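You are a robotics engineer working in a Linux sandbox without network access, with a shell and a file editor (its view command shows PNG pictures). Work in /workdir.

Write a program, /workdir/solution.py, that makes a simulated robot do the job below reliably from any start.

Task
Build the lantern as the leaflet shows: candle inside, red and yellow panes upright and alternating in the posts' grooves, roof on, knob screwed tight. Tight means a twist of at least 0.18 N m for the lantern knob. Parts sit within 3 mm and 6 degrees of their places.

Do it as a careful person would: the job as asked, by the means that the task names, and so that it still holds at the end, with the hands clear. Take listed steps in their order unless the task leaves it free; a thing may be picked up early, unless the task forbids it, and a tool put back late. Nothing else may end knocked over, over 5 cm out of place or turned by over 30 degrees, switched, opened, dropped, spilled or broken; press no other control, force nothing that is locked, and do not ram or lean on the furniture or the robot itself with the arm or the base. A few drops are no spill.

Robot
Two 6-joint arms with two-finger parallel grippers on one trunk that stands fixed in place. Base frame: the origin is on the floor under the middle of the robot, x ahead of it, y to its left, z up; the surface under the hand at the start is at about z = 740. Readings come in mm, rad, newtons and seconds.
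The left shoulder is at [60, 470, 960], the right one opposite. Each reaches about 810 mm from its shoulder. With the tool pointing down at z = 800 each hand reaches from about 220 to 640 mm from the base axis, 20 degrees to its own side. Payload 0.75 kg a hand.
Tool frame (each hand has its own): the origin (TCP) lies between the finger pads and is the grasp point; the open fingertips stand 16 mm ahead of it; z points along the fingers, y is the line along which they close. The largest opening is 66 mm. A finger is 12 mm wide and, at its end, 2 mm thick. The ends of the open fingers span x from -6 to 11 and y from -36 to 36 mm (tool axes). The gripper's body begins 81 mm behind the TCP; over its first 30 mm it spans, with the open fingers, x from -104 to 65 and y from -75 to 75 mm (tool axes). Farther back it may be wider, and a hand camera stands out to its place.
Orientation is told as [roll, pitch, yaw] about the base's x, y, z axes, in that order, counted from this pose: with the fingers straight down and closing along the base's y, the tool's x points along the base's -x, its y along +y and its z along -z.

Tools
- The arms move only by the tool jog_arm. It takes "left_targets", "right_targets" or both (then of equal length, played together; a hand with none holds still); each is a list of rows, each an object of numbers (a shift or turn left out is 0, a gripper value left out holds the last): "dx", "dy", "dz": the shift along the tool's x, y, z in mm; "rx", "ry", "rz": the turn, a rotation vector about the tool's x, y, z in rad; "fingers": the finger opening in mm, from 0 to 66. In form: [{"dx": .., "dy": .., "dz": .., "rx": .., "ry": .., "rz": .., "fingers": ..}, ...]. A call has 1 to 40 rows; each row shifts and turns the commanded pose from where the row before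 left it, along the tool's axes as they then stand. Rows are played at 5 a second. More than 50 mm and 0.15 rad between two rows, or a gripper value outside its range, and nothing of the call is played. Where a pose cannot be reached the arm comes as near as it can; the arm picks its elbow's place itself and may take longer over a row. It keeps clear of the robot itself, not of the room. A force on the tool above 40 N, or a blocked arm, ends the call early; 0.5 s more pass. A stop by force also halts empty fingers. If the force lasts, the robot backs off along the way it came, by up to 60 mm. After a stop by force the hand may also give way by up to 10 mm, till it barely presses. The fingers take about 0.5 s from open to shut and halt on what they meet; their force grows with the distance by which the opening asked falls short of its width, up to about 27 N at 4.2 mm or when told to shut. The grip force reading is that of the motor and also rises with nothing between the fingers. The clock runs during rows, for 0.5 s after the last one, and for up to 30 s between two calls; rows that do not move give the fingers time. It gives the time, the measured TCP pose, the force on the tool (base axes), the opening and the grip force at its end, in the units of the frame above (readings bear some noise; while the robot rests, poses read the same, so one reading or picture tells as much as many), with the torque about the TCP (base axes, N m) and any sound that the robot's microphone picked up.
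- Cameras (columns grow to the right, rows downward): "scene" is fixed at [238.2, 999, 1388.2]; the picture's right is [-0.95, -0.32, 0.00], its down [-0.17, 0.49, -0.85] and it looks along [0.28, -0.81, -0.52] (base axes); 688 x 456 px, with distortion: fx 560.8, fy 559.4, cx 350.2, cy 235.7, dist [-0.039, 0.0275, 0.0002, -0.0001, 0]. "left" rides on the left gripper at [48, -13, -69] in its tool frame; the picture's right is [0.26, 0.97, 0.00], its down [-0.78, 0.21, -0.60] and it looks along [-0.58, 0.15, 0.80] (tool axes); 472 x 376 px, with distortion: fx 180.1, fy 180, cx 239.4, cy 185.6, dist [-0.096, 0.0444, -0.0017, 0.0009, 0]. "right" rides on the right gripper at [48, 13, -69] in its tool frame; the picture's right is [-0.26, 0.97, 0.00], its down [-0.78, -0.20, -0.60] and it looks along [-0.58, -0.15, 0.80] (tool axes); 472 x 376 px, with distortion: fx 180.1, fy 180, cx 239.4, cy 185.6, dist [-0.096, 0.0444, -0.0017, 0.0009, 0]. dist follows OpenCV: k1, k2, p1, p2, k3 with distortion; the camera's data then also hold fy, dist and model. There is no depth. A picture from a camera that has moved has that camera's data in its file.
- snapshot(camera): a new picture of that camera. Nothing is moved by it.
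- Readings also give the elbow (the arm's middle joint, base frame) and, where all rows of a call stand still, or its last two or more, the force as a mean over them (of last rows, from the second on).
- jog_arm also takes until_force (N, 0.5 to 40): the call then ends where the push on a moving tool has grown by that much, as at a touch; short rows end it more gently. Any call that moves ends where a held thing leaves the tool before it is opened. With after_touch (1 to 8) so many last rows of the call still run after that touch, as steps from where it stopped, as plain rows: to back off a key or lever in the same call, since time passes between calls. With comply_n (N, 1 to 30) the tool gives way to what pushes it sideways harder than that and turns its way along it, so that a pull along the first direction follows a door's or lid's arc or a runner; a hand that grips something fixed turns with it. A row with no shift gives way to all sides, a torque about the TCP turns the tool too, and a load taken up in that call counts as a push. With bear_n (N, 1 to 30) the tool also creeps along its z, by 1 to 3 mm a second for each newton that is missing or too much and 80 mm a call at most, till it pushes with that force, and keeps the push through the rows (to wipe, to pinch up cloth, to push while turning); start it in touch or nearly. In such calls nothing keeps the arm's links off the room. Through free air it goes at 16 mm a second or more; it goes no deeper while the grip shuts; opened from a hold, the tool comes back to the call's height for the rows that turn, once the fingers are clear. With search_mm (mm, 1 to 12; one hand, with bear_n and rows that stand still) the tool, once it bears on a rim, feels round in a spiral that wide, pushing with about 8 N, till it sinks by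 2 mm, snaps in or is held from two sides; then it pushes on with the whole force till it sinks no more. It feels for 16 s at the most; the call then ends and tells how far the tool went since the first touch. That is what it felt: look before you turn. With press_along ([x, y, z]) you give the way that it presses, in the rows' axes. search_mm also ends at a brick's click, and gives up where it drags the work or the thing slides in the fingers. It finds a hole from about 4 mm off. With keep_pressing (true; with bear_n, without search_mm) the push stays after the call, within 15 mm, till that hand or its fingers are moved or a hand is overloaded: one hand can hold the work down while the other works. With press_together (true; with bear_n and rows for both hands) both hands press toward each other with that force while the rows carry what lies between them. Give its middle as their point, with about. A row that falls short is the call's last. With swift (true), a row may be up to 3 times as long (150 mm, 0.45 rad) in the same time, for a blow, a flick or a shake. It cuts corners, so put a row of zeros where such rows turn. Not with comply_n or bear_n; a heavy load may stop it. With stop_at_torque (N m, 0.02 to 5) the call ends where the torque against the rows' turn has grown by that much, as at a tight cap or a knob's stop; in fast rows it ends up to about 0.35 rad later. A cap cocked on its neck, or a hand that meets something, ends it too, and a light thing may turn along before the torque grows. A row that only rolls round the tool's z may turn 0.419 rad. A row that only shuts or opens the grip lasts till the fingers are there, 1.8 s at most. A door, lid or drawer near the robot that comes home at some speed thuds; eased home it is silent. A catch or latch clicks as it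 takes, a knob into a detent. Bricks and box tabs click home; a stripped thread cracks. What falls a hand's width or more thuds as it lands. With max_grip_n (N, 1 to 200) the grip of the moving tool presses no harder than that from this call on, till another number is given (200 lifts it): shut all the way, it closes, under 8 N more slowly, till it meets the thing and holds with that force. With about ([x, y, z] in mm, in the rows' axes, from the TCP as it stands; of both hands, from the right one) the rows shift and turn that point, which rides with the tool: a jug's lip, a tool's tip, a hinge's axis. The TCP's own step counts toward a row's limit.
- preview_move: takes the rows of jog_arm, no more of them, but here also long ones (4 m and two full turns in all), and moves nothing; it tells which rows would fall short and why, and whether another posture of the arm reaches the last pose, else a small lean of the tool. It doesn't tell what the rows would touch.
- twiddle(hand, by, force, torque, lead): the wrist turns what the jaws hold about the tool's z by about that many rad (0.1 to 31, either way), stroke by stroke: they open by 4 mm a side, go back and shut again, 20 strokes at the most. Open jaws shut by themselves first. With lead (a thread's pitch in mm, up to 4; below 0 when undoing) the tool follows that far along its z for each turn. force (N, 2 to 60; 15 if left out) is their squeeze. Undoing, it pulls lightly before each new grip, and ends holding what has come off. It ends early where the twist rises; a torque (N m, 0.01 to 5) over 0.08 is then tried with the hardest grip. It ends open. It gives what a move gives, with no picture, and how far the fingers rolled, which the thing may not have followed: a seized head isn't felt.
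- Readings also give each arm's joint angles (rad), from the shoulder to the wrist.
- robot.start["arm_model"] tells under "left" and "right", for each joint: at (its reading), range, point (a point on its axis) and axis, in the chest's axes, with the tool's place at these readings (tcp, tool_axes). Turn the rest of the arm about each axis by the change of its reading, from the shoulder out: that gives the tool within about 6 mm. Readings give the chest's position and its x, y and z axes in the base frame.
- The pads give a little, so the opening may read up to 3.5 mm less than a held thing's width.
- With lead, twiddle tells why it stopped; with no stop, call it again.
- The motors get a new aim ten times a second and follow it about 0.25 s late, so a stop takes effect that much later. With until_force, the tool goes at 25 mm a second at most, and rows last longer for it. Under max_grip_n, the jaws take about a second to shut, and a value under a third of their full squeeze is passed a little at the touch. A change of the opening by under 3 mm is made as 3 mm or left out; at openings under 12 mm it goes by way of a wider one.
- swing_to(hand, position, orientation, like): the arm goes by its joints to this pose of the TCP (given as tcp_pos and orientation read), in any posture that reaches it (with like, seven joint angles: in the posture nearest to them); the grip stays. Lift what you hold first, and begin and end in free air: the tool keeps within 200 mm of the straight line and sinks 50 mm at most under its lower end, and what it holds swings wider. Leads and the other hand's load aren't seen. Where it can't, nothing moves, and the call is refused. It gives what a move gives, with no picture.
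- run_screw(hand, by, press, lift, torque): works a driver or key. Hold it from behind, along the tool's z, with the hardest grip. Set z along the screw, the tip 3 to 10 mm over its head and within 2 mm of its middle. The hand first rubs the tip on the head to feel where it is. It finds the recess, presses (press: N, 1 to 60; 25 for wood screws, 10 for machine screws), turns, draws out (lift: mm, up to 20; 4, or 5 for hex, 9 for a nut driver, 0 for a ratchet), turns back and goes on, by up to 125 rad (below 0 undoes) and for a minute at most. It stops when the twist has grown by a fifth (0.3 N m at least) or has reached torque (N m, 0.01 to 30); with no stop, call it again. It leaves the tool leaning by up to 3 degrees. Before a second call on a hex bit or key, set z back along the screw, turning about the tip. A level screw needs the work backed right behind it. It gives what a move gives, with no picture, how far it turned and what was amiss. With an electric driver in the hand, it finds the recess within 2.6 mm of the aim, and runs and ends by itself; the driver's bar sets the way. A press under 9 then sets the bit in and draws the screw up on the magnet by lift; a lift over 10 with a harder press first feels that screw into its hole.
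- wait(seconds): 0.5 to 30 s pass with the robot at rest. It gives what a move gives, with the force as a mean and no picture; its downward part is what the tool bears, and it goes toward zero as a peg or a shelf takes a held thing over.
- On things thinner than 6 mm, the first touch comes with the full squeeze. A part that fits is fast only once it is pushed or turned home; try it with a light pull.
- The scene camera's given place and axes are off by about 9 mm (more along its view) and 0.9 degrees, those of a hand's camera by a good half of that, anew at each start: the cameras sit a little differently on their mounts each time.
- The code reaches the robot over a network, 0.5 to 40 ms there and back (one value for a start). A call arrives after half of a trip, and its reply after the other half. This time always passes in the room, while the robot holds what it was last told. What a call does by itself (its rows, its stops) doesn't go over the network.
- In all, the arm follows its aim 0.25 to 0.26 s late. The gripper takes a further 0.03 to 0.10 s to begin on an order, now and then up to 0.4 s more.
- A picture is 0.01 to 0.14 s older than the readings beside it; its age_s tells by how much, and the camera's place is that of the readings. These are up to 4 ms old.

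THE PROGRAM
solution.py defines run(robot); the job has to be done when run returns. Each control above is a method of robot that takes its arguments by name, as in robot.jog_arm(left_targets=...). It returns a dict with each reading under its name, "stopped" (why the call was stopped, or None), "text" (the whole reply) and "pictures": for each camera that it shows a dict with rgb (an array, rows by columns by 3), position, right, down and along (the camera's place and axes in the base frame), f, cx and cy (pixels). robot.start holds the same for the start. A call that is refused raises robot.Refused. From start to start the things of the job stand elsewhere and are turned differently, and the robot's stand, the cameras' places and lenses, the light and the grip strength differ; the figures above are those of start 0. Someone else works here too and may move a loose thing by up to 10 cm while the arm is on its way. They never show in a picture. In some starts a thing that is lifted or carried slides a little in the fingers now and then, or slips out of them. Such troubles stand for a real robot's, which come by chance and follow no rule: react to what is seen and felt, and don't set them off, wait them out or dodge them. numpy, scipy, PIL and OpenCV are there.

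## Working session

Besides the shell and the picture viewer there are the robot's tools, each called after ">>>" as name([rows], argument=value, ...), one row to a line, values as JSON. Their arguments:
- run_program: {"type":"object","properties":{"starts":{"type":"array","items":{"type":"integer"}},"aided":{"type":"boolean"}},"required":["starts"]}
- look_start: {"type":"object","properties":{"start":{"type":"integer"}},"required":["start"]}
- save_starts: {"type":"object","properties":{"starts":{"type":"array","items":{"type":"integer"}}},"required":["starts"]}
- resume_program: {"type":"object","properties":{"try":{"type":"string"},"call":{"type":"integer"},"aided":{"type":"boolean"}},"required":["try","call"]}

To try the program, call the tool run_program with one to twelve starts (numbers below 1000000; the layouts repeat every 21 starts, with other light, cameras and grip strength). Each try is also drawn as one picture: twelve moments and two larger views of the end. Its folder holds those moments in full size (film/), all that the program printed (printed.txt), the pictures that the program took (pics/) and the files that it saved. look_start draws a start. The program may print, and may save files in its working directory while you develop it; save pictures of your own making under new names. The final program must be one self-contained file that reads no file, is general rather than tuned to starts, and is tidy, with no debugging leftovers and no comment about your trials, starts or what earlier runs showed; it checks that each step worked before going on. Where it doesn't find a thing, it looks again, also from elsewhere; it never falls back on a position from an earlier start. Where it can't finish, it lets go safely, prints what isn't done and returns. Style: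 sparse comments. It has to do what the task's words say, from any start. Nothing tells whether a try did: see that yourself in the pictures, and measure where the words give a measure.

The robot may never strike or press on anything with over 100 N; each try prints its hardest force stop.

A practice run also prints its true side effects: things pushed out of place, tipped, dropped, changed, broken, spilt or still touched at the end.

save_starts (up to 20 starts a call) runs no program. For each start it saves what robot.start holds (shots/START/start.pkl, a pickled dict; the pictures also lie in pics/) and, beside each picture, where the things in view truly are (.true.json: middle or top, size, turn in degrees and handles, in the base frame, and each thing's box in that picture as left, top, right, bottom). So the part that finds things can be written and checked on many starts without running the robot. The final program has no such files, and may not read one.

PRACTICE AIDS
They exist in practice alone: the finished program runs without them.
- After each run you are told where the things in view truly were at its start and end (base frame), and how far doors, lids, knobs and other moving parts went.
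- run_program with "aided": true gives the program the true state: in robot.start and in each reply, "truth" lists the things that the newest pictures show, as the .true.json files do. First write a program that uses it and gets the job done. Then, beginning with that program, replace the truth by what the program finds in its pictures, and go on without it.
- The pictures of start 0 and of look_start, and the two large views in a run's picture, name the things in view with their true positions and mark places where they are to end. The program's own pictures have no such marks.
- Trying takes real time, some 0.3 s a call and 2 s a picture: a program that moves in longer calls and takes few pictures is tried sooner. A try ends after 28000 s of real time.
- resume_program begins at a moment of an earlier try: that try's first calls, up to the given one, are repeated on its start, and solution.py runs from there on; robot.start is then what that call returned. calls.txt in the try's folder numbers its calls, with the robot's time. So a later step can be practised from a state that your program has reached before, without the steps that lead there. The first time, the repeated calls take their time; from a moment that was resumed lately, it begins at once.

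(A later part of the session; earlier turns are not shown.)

>>> run_program(starts=[84,85,118,94,112,83])

```text
start 84: the program ran to its end; ended at 1036 s after 565 calls; force stops 0; side effects: none; picture: runs/052_start84/film.png
truly, at the start (base frame, mm): lantern base middle [613.0, 146.0, 840.0], turned -8.0 degrees; battery candle middle [643.0, -92.0, 775.0], turned 0.0 degrees; lantern post middle [364.0, 408.0, 811.0], turned -175.0 degrees; lantern post middle [369.0, 354.0, 811.0], turned -175.0 degrees; lantern post middle [374.0, 299.0, 811.0], turned -175.0 degrees; lantern post middle [413.0, 413.0, 811.0], turned -175.0 degrees; lantern post middle [419.0, 358.0, 811.0], turned -175.0 degrees; lantern post middle [424.0, 304.0, 811.0], turned -175.0 degrees; yellow lantern pane middle [354.0, 11.0, 802.0], turned -82.0 degrees; red lantern pane middle [366.0, -81.0, 802.0], turned -82.0 degrees; yellow lantern pane middle [379.0, -173.0, 802.0], turned -82.0 degrees; red lantern pane middle [417.0, 20.0, 802.0], turned -82.0 degrees; yellow lantern pane middle [430.0, -72.0, 802.0], turned -82.0 degrees; red lantern pane middle [443.0, -164.0, 802.0], turned -82.0 degrees; lantern roof middle [671.0, 443.0, 768.0], turned -77.0 degrees; lantern knob middle [564.0, -122.0, 754.0], turned 33.0 degrees
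truly, at the end (base frame, mm): lantern base middle [445.0, 176.0, 840.0], turned 8.0 degrees; lantern post middle [418.0, 109.0, 817.0], turned -112.0 degrees; lantern post middle [489.0, 119.0, 817.0], turned -52.0 degrees; lantern post middle [374.0, 166.0, 817.0], turned -174.0 degrees; yellow lantern pane middle [454.0, 114.0, 824.0], turned 9.0 degrees; red lantern pane middle [396.0, 137.0, 824.0], turned 128.0 degrees; lantern roof middle [445.0, 175.0, 900.0], turned -112.0 degrees; lantern knob middle [445.0, 176.0, 948.0], turned -138.0 degrees; post holder middle [393.0, 356.0, 752.0], turned -84.0 degrees

start 85: the program ran to its end; ended at 1074 s after 525 calls; force stops 0; side effects: none; picture: runs/052_start85/film.png
truly, at the start (base frame, mm): lantern base middle [545.0, 167.0, 840.0], turned -120.0 degrees; battery candle middle [320.0, 146.0, 775.0], turned -98.0 degrees; lantern post middle [338.0, 455.0, 811.0], turned 179.0 degrees; lantern post middle [337.0, 400.0, 811.0], turned 179.0 degrees; lantern post middle [336.0, 345.0, 811.0], turned 179.0 degrees; lantern post middle [388.0, 454.0, 811.0], turned 179.0 degrees; lantern post middle [387.0, 399.0, 811.0], turned 179.0 degrees; lantern post middle [386.0, 344.0, 811.0], turned 179.0 degrees; yellow lantern pane middle [380.0, -83.0, 802.0], turned -64.0 degrees; red lantern pane middle [421.0, -166.0, 802.0], turned -64.0 degrees; yellow lantern pane middle [462.0, -250.0, 802.0], turned -64.0 degrees; red lantern pane middle [437.0, -55.0, 802.0], turned -64.0 degrees; yellow lantern pane middle [478.0, -138.0, 802.0], turned -64.0 degrees; red lantern pane middle [519.0, -222.0, 802.0], turned -64.0 degrees; lantern roof middle [591.0, 455.0, 768.0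], turned 92.0 degrees; lantern knob middle [684.0, -180.0, 754.0], turned 49.0 degrees
truly, at the end (base frame, mm): lantern base middle [458.0, 193.0, 840.0], turned -161.0 degrees; lantern post middle [472.0, 263.0, 817.0], turned 80.0 degrees; red lantern pane middle [500.0, 240.0, 824.0], turned 139.0 degrees; yellow lantern pane middle [438.0, 252.0, 824.0], turned -162.0 degrees; lantern roof middle [459.0, 192.0, 900.0], turned 79.0 degrees; lantern knob middle [542.0, 417.0, 760.0], turned -165.0 degrees; post holder middle [362.0, 399.0, 752.0], turned -91.0 degrees
Not done: knob, tightening; the left arm finds no free way.

start 118: the program ran to its end; ended at 1053 s after 540 calls; force stops 0; side effects: none; picture: runs/052_start118/film.png
truly, at the start (base frame, mm): lantern base middle [524.0, 31.0, 840.0], turned 178.0 degrees; battery candle middle [648.0, -121.0, 775.0], turned 68.0 degrees; lantern post middle [352.0, 303.0, 811.0], turned -165.0 degrees; lantern post middle [367.0, 250.0, 811.0], turned -165.0 degrees; lantern post middle [381.0, 197.0, 811.0], turned -165.0 degrees; lantern post middle [400.0, 317.0, 811.0], turned -165.0 degrees; lantern post middle [415.0, 263.0, 811.0], turned -165.0 degrees; lantern post middle [429.0, 210.0, 811.0], turned -165.0 degrees; yellow lantern pane middle [366.0, -179.0, 802.0], turned -64.0 degrees; red lantern pane middle [407.0, -263.0, 802.0], turned -64.0 degrees; yellow lantern pane middle [447.0, -347.0, 802.0], turned -64.0 degrees; red lantern pane middle [424.0, -152.0, 802.0], turned -64.0 degrees; yellow lantern pane middle [464.0, -236.0, 802.0], turned -64.0 degrees; red lantern pane middle [505.0, -319.0, 802.0], turned -64.0 degrees; lantern roof middle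 [606.0, 289.0, 768.0], turned 180.0 degrees; lantern knob middle [625.0, -295.0, 754.0], turned -94.0 degrees
truly, at the end (base frame, mm): lantern base middle [407.0, 55.0, 840.0], turned 129.0 degrees; lantern roof middle [407.0, 55.0, 900.0], turned 129.0 degrees; lantern knob middle [407.0, 55.0, 948.0], turned -162.0 degrees; post holder middle [391.0, 257.0, 752.0], turned -75.0 degrees; pane holder middle [438.0, -248.0, 751.0], turned -64.0 degrees

start 94: the program ran to its end; ended at 1117 s after 590 calls; force stops 0; side effects: none; picture: runs/052_start94/film.png
truly, at the start (base frame, mm): lantern base middle [557.0, 245.0, 840.0], turned -25.0 degrees; battery candle middle [630.0, -112.0, 775.0], turned -23.0 degrees; lantern post middle [341.0, 548.0, 811.0], turned 177.0 degrees; lantern post middle [339.0, 493.0, 811.0], turned 177.0 degrees; lantern post middle [336.0, 438.0, 811.0], turned 177.0 degrees; lantern post middle [391.0, 545.0, 811.0], turned 177.0 degrees; lantern post middle [389.0, 490.0, 811.0], turned 177.0 degrees; lantern post middle [386.0, 435.0, 811.0], turned 177.0 degrees; yellow lantern pane middle [393.0, -48.0, 802.0], turned -88.0 degrees; red lantern pane middle [397.0, -141.0, 802.0], turned -88.0 degrees; yellow lantern pane middle [400.0, -234.0, 802.0], turned -88.0 degrees; red lantern pane middle [457.0, -45.0, 802.0], turned -88.0 degrees; yellow lantern pane middle [460.0, -138.0, 802.0], turned -88.0 degrees; red lantern pane middle [464.0, -231.0, 802.0], turned -88.0 degrees; lantern roof middle [570.0, 497.0, 768.0], turned -173.0 degrees; lantern knob middle [482.0, 46.0, 754.0], turned -175.0 degrees
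truly, at the end (base frame, mm): lantern base middle [503.0, 264.0, 840.0], turned 150.0 degrees; lantern post middle [503.0, 193.0, 817.0], turned -90.0 degrees; lantern post middle [566.0, 228.0, 817.0], turned -32.0 degrees; lantern post middle [441.0, 301.0, 817.0], turned 151.0 degrees; lantern post middle [441.0, 229.0, 817.0], turned -150.0 degrees; yellow lantern pane middle [441.0, 265.0, 824.0], turned 89.0 degrees; yellow lantern pane middle [535.0, 211.0, 824.0], turned 30.0 degrees; red lantern pane middle [473.0, 210.0, 824.0], turned 149.0 degrees; lantern roof middle [504.0, 264.0, 900.0], turned 150.0 degrees; lantern knob middle [503.0, 264.0, 948.0], turned -45.0 degrees; post holder middle [363.0, 492.0, 752.0], turned -93.0 degrees; red red date dish middle [421.0, -836.0, 762.0], turned 2.0 degrees

start 112: the program ran to its end; ended at 1804 s after 668 calls; force stops 0; side effects: none; picture: runs/052_start112/film.png
truly, at the start (base frame, mm): lantern base middle [632.0, -113.0, 840.0], turned 81.0 degrees; battery candle middle [342.0, -133.0, 775.0], turned 167.0 degrees; lantern post middle [359.0, 394.0, 811.0], turned 176.0 degrees; lantern post middle [355.0, 339.0, 811.0], turned 176.0 degrees; lantern post middle [352.0, 284.0, 811.0], turned 176.0 degrees; lantern post middle [409.0, 390.0, 811.0], turned 176.0 degrees; lantern post middle [405.0, 335.0, 811.0], turned 176.0 degrees; lantern post middle [402.0, 280.0, 811.0], turned 176.0 degrees; yellow lantern pane middle [404.0, -50.0, 802.0], turned -92.0 degrees; red lantern pane middle [401.0, -143.0, 802.0], turned -92.0 degrees; yellow lantern pane middle [399.0, -236.0, 802.0], turned -92.0 degrees; red lantern pane middle [468.0, -52.0, 802.0],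 turned -92.0 degrees; yellow lantern pane middle [465.0, -145.0, 802.0], turned -92.0 degrees; red lantern pane middle [463.0, -238.0, 802.0], turned -92.0 degrees; lantern roof middle [606.0, 158.0, 768.0], turned -103.0 degrees; lantern knob middle [595.0, -351.0, 754.0], turned 68.0 degrees
truly, at the end (base frame, mm): lantern base middle [377.0, 127.0, 840.0], turned 80.0 degrees; battery candle middle [377.0, 128.0, 805.0], turned -97.0 degrees; lantern post middle [445.0, 151.0, 817.0], turned 19.0 degrees; lantern post middle [309.0, 103.0, 817.0], turned -160.0 degrees; lantern post middle [432.0, 80.0, 817.0], turned -40.0 degrees; lantern post middle [390.0, 198.0, 817.0], turned 80.0 degrees; lantern post middle [322.0, 173.0, 817.0], turned 139.0 degrees; lantern post middle [364.0, 56.0, 817.0], turned -100.0 degrees; yellow lantern pane middle [404.0, -50.0, 802.0], turned -92.0 degrees; red lantern pane middle [401.0, -143.0, 802.0], turned -92.0 degrees; yellow lantern pane middle [399.0, -236.0, 802.0], turned -92.0 degrees; red lantern pane middle [468.0, -52.0, 802.0], turned -92.0 degrees; yellow lantern pane middle [465.0, -145.0, 802.0], turned -92.0 degrees; red lantern pane middle [463.0, -238.0, 802.0], turned -92.0 degrees; lantern roof middle [606.0, 158.0, 768.0], turned -103.0 degrees; lantern knob middle [595.0, -351.0, 754.0], turned 68.0 degrees
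Not done: posts, panes, roof, knob, tightening; the post 4 cannot be found.

start 83: the program ran to its end; ended at 230 s after 115 calls; force stops 0; side effects: none; picture: runs/052_start83/film.png
truly, at the start (base frame, mm): lantern base middle [610.0, 122.0, 840.0], turned 3.0 degrees; battery candle middle [752.0, -183.0, 775.0], turned -67.0 degrees; lantern post middle [433.0, 392.0, 811.0], turned -176.0 degrees; lantern post middle [437.0, 337.0, 811.0], turned -176.0 degrees; lantern post middle [441.0, 282.0, 811.0], turned -176.0 degrees; lantern post middle [483.0, 396.0, 811.0], turned -176.0 degrees; lantern post middle [487.0, 341.0, 811.0], turned -176.0 degrees; lantern post middle [491.0, 286.0, 811.0], turned -176.0 degrees; yellow lantern pane middle [461.0, -121.0, 802.0], turned -97.0 degrees; red lantern pane middle [449.0, -213.0, 802.0], turned -97.0 degrees; yellow lantern pane middle [438.0, -305.0, 802.0], turned -97.0 degrees; red lantern pane middle [525.0, -129.0, 802.0], turned -97.0 degrees; yellow lantern pane middle [513.0, -221.0, 802.0], turned -97.0 degrees; red lantern pane middle [501.0, -313.0, 802.0], turned -97.0 degrees; lantern roof middle [639.0, 361.0, 768.0], turned 87.0 degrees; lantern knob middle [611.0, -80.0, 754.0], turned 4.0 degrees
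truly, at the end (base frame, mm): lantern base middle [469.0, 133.0, 840.0], turned 20.0 degrees; battery candle middle [651.0, -271.0, 775.0], turned -42.0 degrees; lantern post middle [433.0, 392.0, 811.0], turned -176.0 degrees; lantern post middle [437.0, 337.0, 811.0], turned -176.0 degrees; lantern post middle [441.0, 282.0, 811.0], turned -176.0 degrees; lantern post middle [483.0, 396.0, 811.0], turned -176.0 degrees; lantern post middle [487.0, 341.0, 811.0], turned -176.0 degrees; lantern post middle [491.0, 286.0, 811.0], turned -176.0 degrees; yellow lantern pane middle [461.0, -121.0, 802.0], turned -97.0 degrees; red lantern pane middle [449.0, -213.0, 802.0], turned -97.0 degrees; yellow lantern pane middle [438.0, -305.0, 802.0], turned -97.0 degrees; red lantern pane middle [525.0, -129.0, 802.0], turned -97.0 degrees; yellow lantern pane middle [513.0, -221.0, 802.0], turned -97.0 degrees; red lantern pane middle [501.0, -313.0, 802.0], turned -97.0 degrees; lantern roof middle [639.0, 361.0, 768.0], turned 87.0 degrees; lantern knob middle [611.0, -80.0, 754.0], turned 4.0 degrees
Not done: candle, posts, panes, roof, knob, tightening; the right arm cannot reach a pose.
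```

```bash
cd /workdir && ls && wc -l src/*.py && ls runs | tail -20 && ls runs/052_start85 runs/052_start112 runs/052_start83
```

```text
__pycache__
dev
pics
runs
shots
solution.py
src
start0
tmp
   211 src/a_geom.py
    55 src/b_shapes.py
   333 src/c_vision.py
   252 src/d_arm.py
   169 src/e_space.py
   235 src/f_cell.py
   297 src/f_find.py
   138 src/f_finds.py
   185 src/g_plans.py
   270 src/h_skills.py
   350 src/i_job.py
  2495 total
048_start58
048_start59
048_start60
048_start61
048_start97
049_start62
049_start67
049_start71
049_start75
049_start90
049_start91
050_start62
051_start62
051_start91
052_start112
052_start118
052_start83
052_start84
052_start85
052_start94
runs/052_start112:
calls.txt
film
film.png
pics
printed.txt
solution.py

runs/052_start83:
calls.txt
film
film.png
pics
printed.txt
solution.py

runs/052_start85:
calls.txt
film
film.png
pics
printed.txt
solution.py
```

```bash
cd /workdir && cat src/i_job.py
```

```text
# ---------------------------------------------------------------- the job

ROOF_SEAT = 132.0
KNOB_SEAT = ROOF_SEAT + ROOF_HEIGHT
THREAD = 5.5
TIGHT = .18


def post_seat(k):
    return turn(rz(k * SIXTH)) @ tf((POST_RING, 0, DECK))


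def pane_seat(k):
    return turn(rz((k + .5) * SIXTH)) @ tf((POST_RING * np.cos(SIXTH / 2), 0, DECK), rz(np.pi / 2))


SEATS = [lift(DECK), *map(post_seat, range(6)), *map(pane_seat, range(6)), lift(ROOF_SEAT)]
DONE = Plan(0, None, [])
PANE_TOOLS = np.array([[[[lift(h) @ pane_seat(k) @ flip @ hold.pose for h in (0, POST_TOP + 25)]
                         for hold in PANE_TOP_HOLDS] for flip in turns(2)] for k in range(6)])


class Job(Hands):
    site, arranged, tight = None, False, False

    def handling(self, body):
        return {self.base: BASE_HANDLING, self.roof: ROOF_HANDLING, self.candle: CANDLE_HANDLING,
                self.knob: KNOB_HANDLING}.get(body, POST_HANDLING if body in self.posts else PANE_HANDLING)

    def bring_within_reach(self):
        for body in self.held_parts():
            holder, seat = body.home
            self.mishaps[body] += 1
            if holder or self.mishaps[body] % 2 == 0:
                return self.let_go(body.holder)
            return self.set_down(body.holder, seat, self.handling(body).level)
        for body in (self.candle, *self.posts, *self.panes, self.knob):
            if body.holder is None and body.tumbled:
                return self.drag(body)
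        raise Trouble('a part is out of reach')

    def shift(self, plan):
        if plan is None:
            return self.bring_within_reach()
        self.set_down(self.fetch(plan), plan.target, plan.body is self.base)

    def fit(self, plan, entry):
        if plan is None:
            return self.bring_within_reach()
        seat = inv(self.base.pose()) @ plan.target
        self.insert(self.fetch(plan), seat, entry)

    # Where things go on the table

    def site_cost(self, T):
        """How hard the left arm finds the work on a base that stands at T."""
        cost = strain(self.left.solve(T @ PANE_TOOLS.reshape(-1, 4, 4))).reshape(PANE_TOOLS.shape[:4]).max(3)
        cost = (cost + [hold.cost for hold in PANE_TOP_HOLDS]).min((1, 2))
        return cost.max() + cost.mean()

    def sites(self):
        """Free places for the base within easy reach of the left arm, as (cost, pose)."""
        (x0, y0), (x1, y1) = self.span
        S = grid(np.arange(x0 + 52, x1 - 100, 10), np.arange(y0 + 100, y1 + 58, 10), circle(6) / 6)
        S = S[(self.reach(self.left, S) < 560) & (self.reach(self.left, S) > 300)]
        corners = ring(100, 6)
        rim = np.linspace(corners, np.roll(corners, 1, 0), 5, endpoint=False).reshape(-1, 2) @ [1, 1j]
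        rims = (S[:, :2] @ [1, 1j])[:, None] + rim * np.exp(1j * S[:, 2:])
        small = [b for b in (self.candle, self.knob) if b.holder is None]
        room = self.floor_gaps(np.stack([rims.real, rims.imag], -1), [self.base, *small]).min(1)
        room = np.minimum(room, self.floor_gaps(S[:, :2], [self.base, *small]))
        cost = ((np.maximum(36 - room, 0) / 16) ** 2 + norm(S[:, :2] - self.base.pose()[:2, 3]) / 150
                + np.maximum(x0 + 80 - S[:, 0], 0) / 30 + np.maximum(S[:, 1] + 60 - y1, 0) / 60
                + sum(2.5 * (norm(S[:, :2] - b.middle()[:2]) < 135) for b in small))
        chosen = []
        for cost, k in sorted((cost[k] + self.site_cost(flat(*S[k])), k) for k in np.flatnonzero(room > 11)):
            if cost < np.inf and len(chosen) < 16 and all(norm(S[k, :2] - T[:2, 3]) > 25 for _, T in chosen):
                chosen.append((cost, flat(*S[k])))
        return chosen

    def spots(self, body):
        """Free places for a thing that is in the way, better the more room they have."""
        (x0, y0), (x1, y1) = self.span
        size = 100 if body is self.base else 22
        S = grid(np.arange(x0 + size * .6 + 15, x1 - size, 30), np.arange(y0 + size, y1 - size, 30))
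        room = self.floor_gaps(S, [body]) - size
        if body is not self.base:
            room = np.minimum(room, norm(S - (self.base.pose() if self.site is None else self.site)[:2, 3]) - 100 - size)
        reach = self.reach(self.left, S) if body is self.base else np.minimum(*(self.reach(a, S) for a in self.arms))
        cost = ((np.maximum((40 if body is self.base else 100) - room, 0) / 45) ** 2 + np.maximum(reach - 500, 0) / 45
                + np.maximum(380 - reach, 0) / 45 + norm(S - body.middle()[:2]) / 400)
        chosen = []
        for k in np.argsort(cost):
            if room[k] > 20 and len(chosen) < 12 and all(norm(S[k] - xy) > 50 for _, xy in chosen):
                chosen.append((cost[k], S[k]))
        return chosen

    def set_aside(self, body, onward=None, limit=np.inf):
        """A plan to move a thing to a free spot, if given one from which onward() finds a plan within the limit."""
        options, handling = [], self.handling(body)
        for cost, xy in self.spots(body):
            targets = [flat(*xy, 0) @ handling.spins]
            if body is self.knob:
                targets += [flat(*xy, yaw) @ lying(KNOB) @ handling.spins for yaw in circle(8)]
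            options += [(cost, group) for group in targets]
        best = None
        for _ in range(14):
            if not options:
                break
            targets = np.concatenate([group for _, group in options])
            plan = self.choose([body], handling, targets, costs=np.repeat([c for c, _ in options], len(handling.spins)))
            if plan is None or plan.cost + 3 > limit or onward is None:
                return best if onward else plan
            with self.supposing({body: (None, plan.target)}):
                rest = onward()
            if rest and plan.cost + rest.cost < limit:
                best, limit = plan, plan.cost + rest.cost - 1
            options = [(c, group) for c, group in options if np.abs(group - plan.target).max((1, 2)).min() > 1e-6]
        return best

    def mount(self, body, plan_for, entry):
        """Fits a thing, or first moves it to where that is easier."""
        plan = plan_for()
        detour = self.set_aside(body, plan_for, plan.cost - 1 if plan else np.inf) if (
            plan is None or plan.cost > 11) else None
        if detour:
            return self.shift(detour)
        self.fit(plan, entry)

    # The steps

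    def graspable(self, body, site=None, built=False):
        """Whether a hand can get at the candle or the knob, with the bare base or the lantern at a site."""
        places = {}
        if site is not None:
            margin = unit(body.middle() - site[:3, 3]) * [1, 1, 0] * (20 if built else 5)
            places[self.base] = None, tf(margin) @ site
        if built:
            places.update({part: (self.base, seat) for part, seat in zip([self.candle, *self.posts, *self.panes, self.roof], SEATS)})
        with self.supposing(places):
            return any(plan for arm in self.arms
                       for plan in self.first_grasps(Space(self, arm, alone=True), body, self.handling(body)))

    def hindered(self, body, site):
        moving = norm(site - self.base.pose()).max() > 0
        return (moving and norm(body.middle()[:2] - site[:2, 3]) < 135
                or not self.graspable(body, site, built=body is self.knob))

    def arrange(self):
        """Moves one thing so that the base comes within easy reach and the lantern will not bar a hand's way."""
        here, best = self.base.pose(), (np.inf,)
        small = {body: self.graspable(body) for body in (self.candle, self.knob) if body.holder is None}
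        for cost, site in sorted([(self.site_cost(here) - (1.5 if self.site is None else 6), here), *self.sites()], key=first):
            if cost < best[0]:
                hindered = [body for body in small if self.hindered(body, site)]
                cost += sum(2.5 if small[body] else 4 if self.graspable(body, site) else 30 for body in hindered)
                best = min(best, (cost, site, hindered), key=first)
        if best[0] == np.inf:
            raise Trouble('there is no room for the base within reach')
        cost, self.site, hindered = best
        print('site', self.site[:2, 3].round(), f'cost {cost:.1f} now {self.site_cost(here):.1f}', [b.name for b in hindered])  #dev
        for body in hindered:
            if small[body]:
                return self.shift(self.set_aside(body, lambda: None if self.hindered(body, self.site) else DONE))
        for body in hindered:
            if not self.graspable(body, self.site):
                return self.shift(self.set_aside(self.base, lambda: DONE if self.graspable(body) else None))
        if self.site is not here:
            return self.shift(self.choose([self.base], BASE_HANDLING, self.site @ turns(6)) or self.set_aside(self.base))
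        self.arranged = True

    def candle_plan(self):
        return self.choose([self.candle], CANDLE_HANDLING, self.base.pose() @ lift(DECK) @ turns(48), ROD_TOP - DECK)

    def mount_candle(self):
        self.mount(self.candle, self.candle_plan, ROD_TOP - DECK)

    def loose(self, parts):
        return [part for part in parts if part.holder is not self.base]

    def due(self, parts):
        """The parts to choose from: one that is in a hand comes first, then those that have strayed."""
        return ([p for p in parts if p.holder in self.arms] or [p for p in parts if p.holder is None and self.graspable(p)]
                or self.loose(parts))

    def free_seats(self, parts, seat):
        taken = [p.seat[:3, 3] for p in parts if p.holder is self.base]
        return [k for k in range(6) if all(norm(seat(k)[:3, 3] - p) > 20 for p in taken)]

    def mount_post(self):
        seats = sorted((self.base.pose() @ post_seat(k) for k in self.free_seats(self.posts, post_seat)),
                       key=lambda T: -self.reach(self.left, T[:3, 3]))
        plan = self.choose(self.due(self.posts), POST_HANDLING, seats, TENON, 5 * np.arange(len(seats)))
        if plan and plan.body.tumbled:
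            return self.find_front(self.fetch(plan))
        self.fit(plan, TENON)

    def pane_plan(self, shape, parity):
        seats = [self.base.pose() @ pane_seat(k) @ flip for k in self.free_seats(self.panes, pane_seat)
                 if k % 2 == parity for flip in turns(2)]
        return self.choose([p for p in self.due(self.panes) if p.shape is shape], PANE_HANDLING, seats, POST_TOP)

    def mount_pane(self):
        self.fit(cheapest([self.pane_plan(PANES[RED], 0), self.pane_plan(PANES[YELLOW], 1)]), POST_TOP)

    def mount_roof(self):
        seats = self.base.pose() @ lift(ROOF_SEAT) @ turns(6)
        self.fit(self.choose([self.roof], ROOF_HANDLING, seats, 66), ROD_TOP - ROOF_SEAT - 6)

    def knob_plan(self):
        return self.choose([self.knob], KNOB_HANDLING, self.base.pose() @ lift(KNOB_SEAT + THREAD) @ turns(12), 10)

    def mount_knob(self):
        self.mount(self.knob, self.knob_plan, ROD_TOP - KNOB_SEAT - THREAD)

    def grip_knob(self, arm, roll):
        """Takes the knob on the rod anew with the wrist at a roll; returns the torque of the wrist's own friction."""
        knob, hold = self.knob, KNOB_HANDLING.holds[0]
        self.moved(arm, arm.roll(roll - .12 - arm.q[5], .41) or arm.roll(.12, .05))
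        friction = arm.torque()
        knob.put(self.base, lift(knob.local()[2, 3]), [.1, .1, 1.5, .003, .003, 0])
        self.sight(arm, knob)
        G = knob.pose() @ turn(rz(yaw_of(inv(knob.pose()) @ arm.pose() @ inv(hold.pose)))) @ hold.pose
        if norm(twist(arm.pose(), G)[:3]) > 4:
            self.move(arm, G, step=9)
        arm.settle(G, PINCH, 1.2, 3, 1.2)
        arm.grip(0)
        if not hold.fits(arm.opening):
            raise Trouble('the fingers did not close on the knob')
        self.move(arm, lift(-2.5) @ arm.pose(), learn=0)
        return friction

    def tighten(self):
        hold = KNOB_HANDLING.holds[0]
        ways = taking(self.knob.pose() @ turns(24) @ hold.pose)
        options = [(cost + norm(twist(arm.pose(), ways[k, 2])) / 100, arm, ways[k, 2]) for arm in self.arms
                   for cost, k in Space(self, arm, alone=True).ranked(ways, 40)]
        if not options:
            raise Trouble('the knob is out of reach')
        _, arm, G = min(options, key=first)
        self.park(self.other(arm))
        if norm(twist(arm.pose(), G)[:3]) > 45:
            self.go(arm, G @ lift(-35), 42)
        snug, frictions, heights = False, [], []
        for _ in range(14):
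            arm.grip(42)
            frictions.append(self.grip_knob(arm, 0 if snug else -2.65))
            heights.append(self.knob.local()[2, 3] - KNOB_SEAT)
            print(f'   knob h={heights[-1]:.1f} friction={frictions[-1]} snug={snug} t={arm.reply["time"]:.0f}')  #dev
            run_down = heights[-1] < max(.6 * THREAD, max(heights) - .6 * THREAD)
            if snug and run_down and self.nip_up(arm) - np.median(frictions) > TIGHT + .02:
                self.tight = True
                return self.withdraw(arm, 45)
            snug = arm.roll(2.7 - arm.q[5], .2, stop_at_torque=.12) is not None
        raise Trouble('the knob does not come tight')

    def nip_up(self, arm):
        """Turns on until the fingers have slid over a few ridges of the knob; returns the torque that they reached."""
        torques = []
        for _ in range(20):
            self.moved(arm, arm.roll(.04, .02))
            torques.append(arm.torque())
        print('   torques', np.round(torques, 2), arm.reply[arm.name + '_grip_force'])  #dev
        return np.mean(sorted(torques)[-3:])

    def undone(self):
        groups = {'candle': [self.candle], 'posts': self.posts, 'panes': self.panes, 'roof': [self.roof], 'knob': [self.knob]}
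        return [name for name, parts in groups.items() if self.loose(parts)] + ['tightening'] * (not self.tight)

    def held_parts(self):
        return [body for body in self.bodies if body.holder in self.arms]

    def next_step(self):
        if not self.arranged and self.loose(self.panes) and self.held_parts() in ([], [self.base]):
            return self.arrange
        return {'candle': self.mount_candle, 'posts': self.mount_post, 'panes': self.mount_pane, 'roof': self.mount_roof,
                'knob': self.mount_knob, 'tightening': self.tighten}[self.undone()[0]]

    def recover(self):
        """Frees the empty hands, and finds what has slipped from them or been moved."""
        reply = self.robot.wait(seconds=1)
        for arm in self.arms:
            arm.read(reply)
            body = self.held(arm)
            if body and not body.grasp.hold.fits(arm.opening):
                holder, seat = body.home
                fell_back = holder is not None and norm((holder.pose() @ seat - body.pose())[:3, 3]) < NEAR_HOME
                body.put(*(body.home if fell_back else (None, tf((*body.middle()[:2], TABLE_Z)))))
                body.missing = True
            elif body:
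                body.missing = False
        for arm in self.arms:
            if self.held(arm) is None and Route(Space(self, arm), arm.opening, ()).room(arm.q) < 8:
                self.withdraw(arm, 45)
        for body in self.bodies:
            if body.missing:
                if not (body.holder and self.confirm(body)):
                    self.arranged, body.tumbled = False, True
                    (self.find_fallen if body in self.posts + self.panes else self.find)(body)
                self.stand_back()

    def let_go(self, arm):
        """Puts whatever the hand holds down on the table as it is."""
        body, space = self.held(arm), Space(self, arm, alone=True)
        X, level = self.bulk(body, np.eye(4)), self.handling(body).level
        shifts = [xy - X.mean(0)[:2] for _, xy in self.spots(body) if not level]
        for shift in shifts + sorted(grid(*[np.arange(-300, 301, 15)] * 2), key=norm):
            drop = tf((*shift, TABLE_Z + 1 - X[:, 2].min()))
            G, middle = drop @ arm.pose(), apply(drop, X.mean(0))
            on_table = self.within_bounds(middle) and self.brink(middle) < .4
            if (on_table and strain(arm.solve(G)) < np.inf and space.room(G, hand_balls(arm.opening)) > 0
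                    and self.floor_gaps(X[:, :2] + shift, []).min() > 5):
                self.go(arm, lift(30) @ G, level=level)
                self.move(arm, lift(-9 * arm.laden) @ G, step=6, learn=0)
                body.put(None, G @ body.local())
                self.doubt(body, 3)
                return self.withdraw(arm)
        raise Trouble(f'there is no place to put the {body.name} down')

    def build(self):
        failures, sound = Counter(), True
        while self.undone():
            try:
                if not sound:
                    self.recover()
                latest, self.plan, sound = self.plan and self.plan.body, None, True
                self.watch(latest)
                self.next_step()()
            except (*SETBACKS, self.robot.Refused) as trouble:
                tb(self, trouble)  #dev
                stage, sound = sum(body.holder is self.base for body in self.bodies), False
                failures[stage] += 1
                if failures[stage] > (8 if stage else 20) or failures.total() > 45:
                    raise
                for grasp in self.plan.grasps if self.plan else ():
                    self.mishaps[grasp.arm, grasp.hold] += 1.5


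def run(robot):
    job = Job(robot)
    try:
        job.survey()
        job.build()
    except (*SETBACKS, robot.Refused) as trouble:
        print(f'Not done: {", ".join(job.undone())}; {trouble}.')
    for arm in job.arms:
        with suppress(*SETBACKS, robot.Refused):
            if job.held(arm):
                job.let_go(arm)
    job.stand_back()
```

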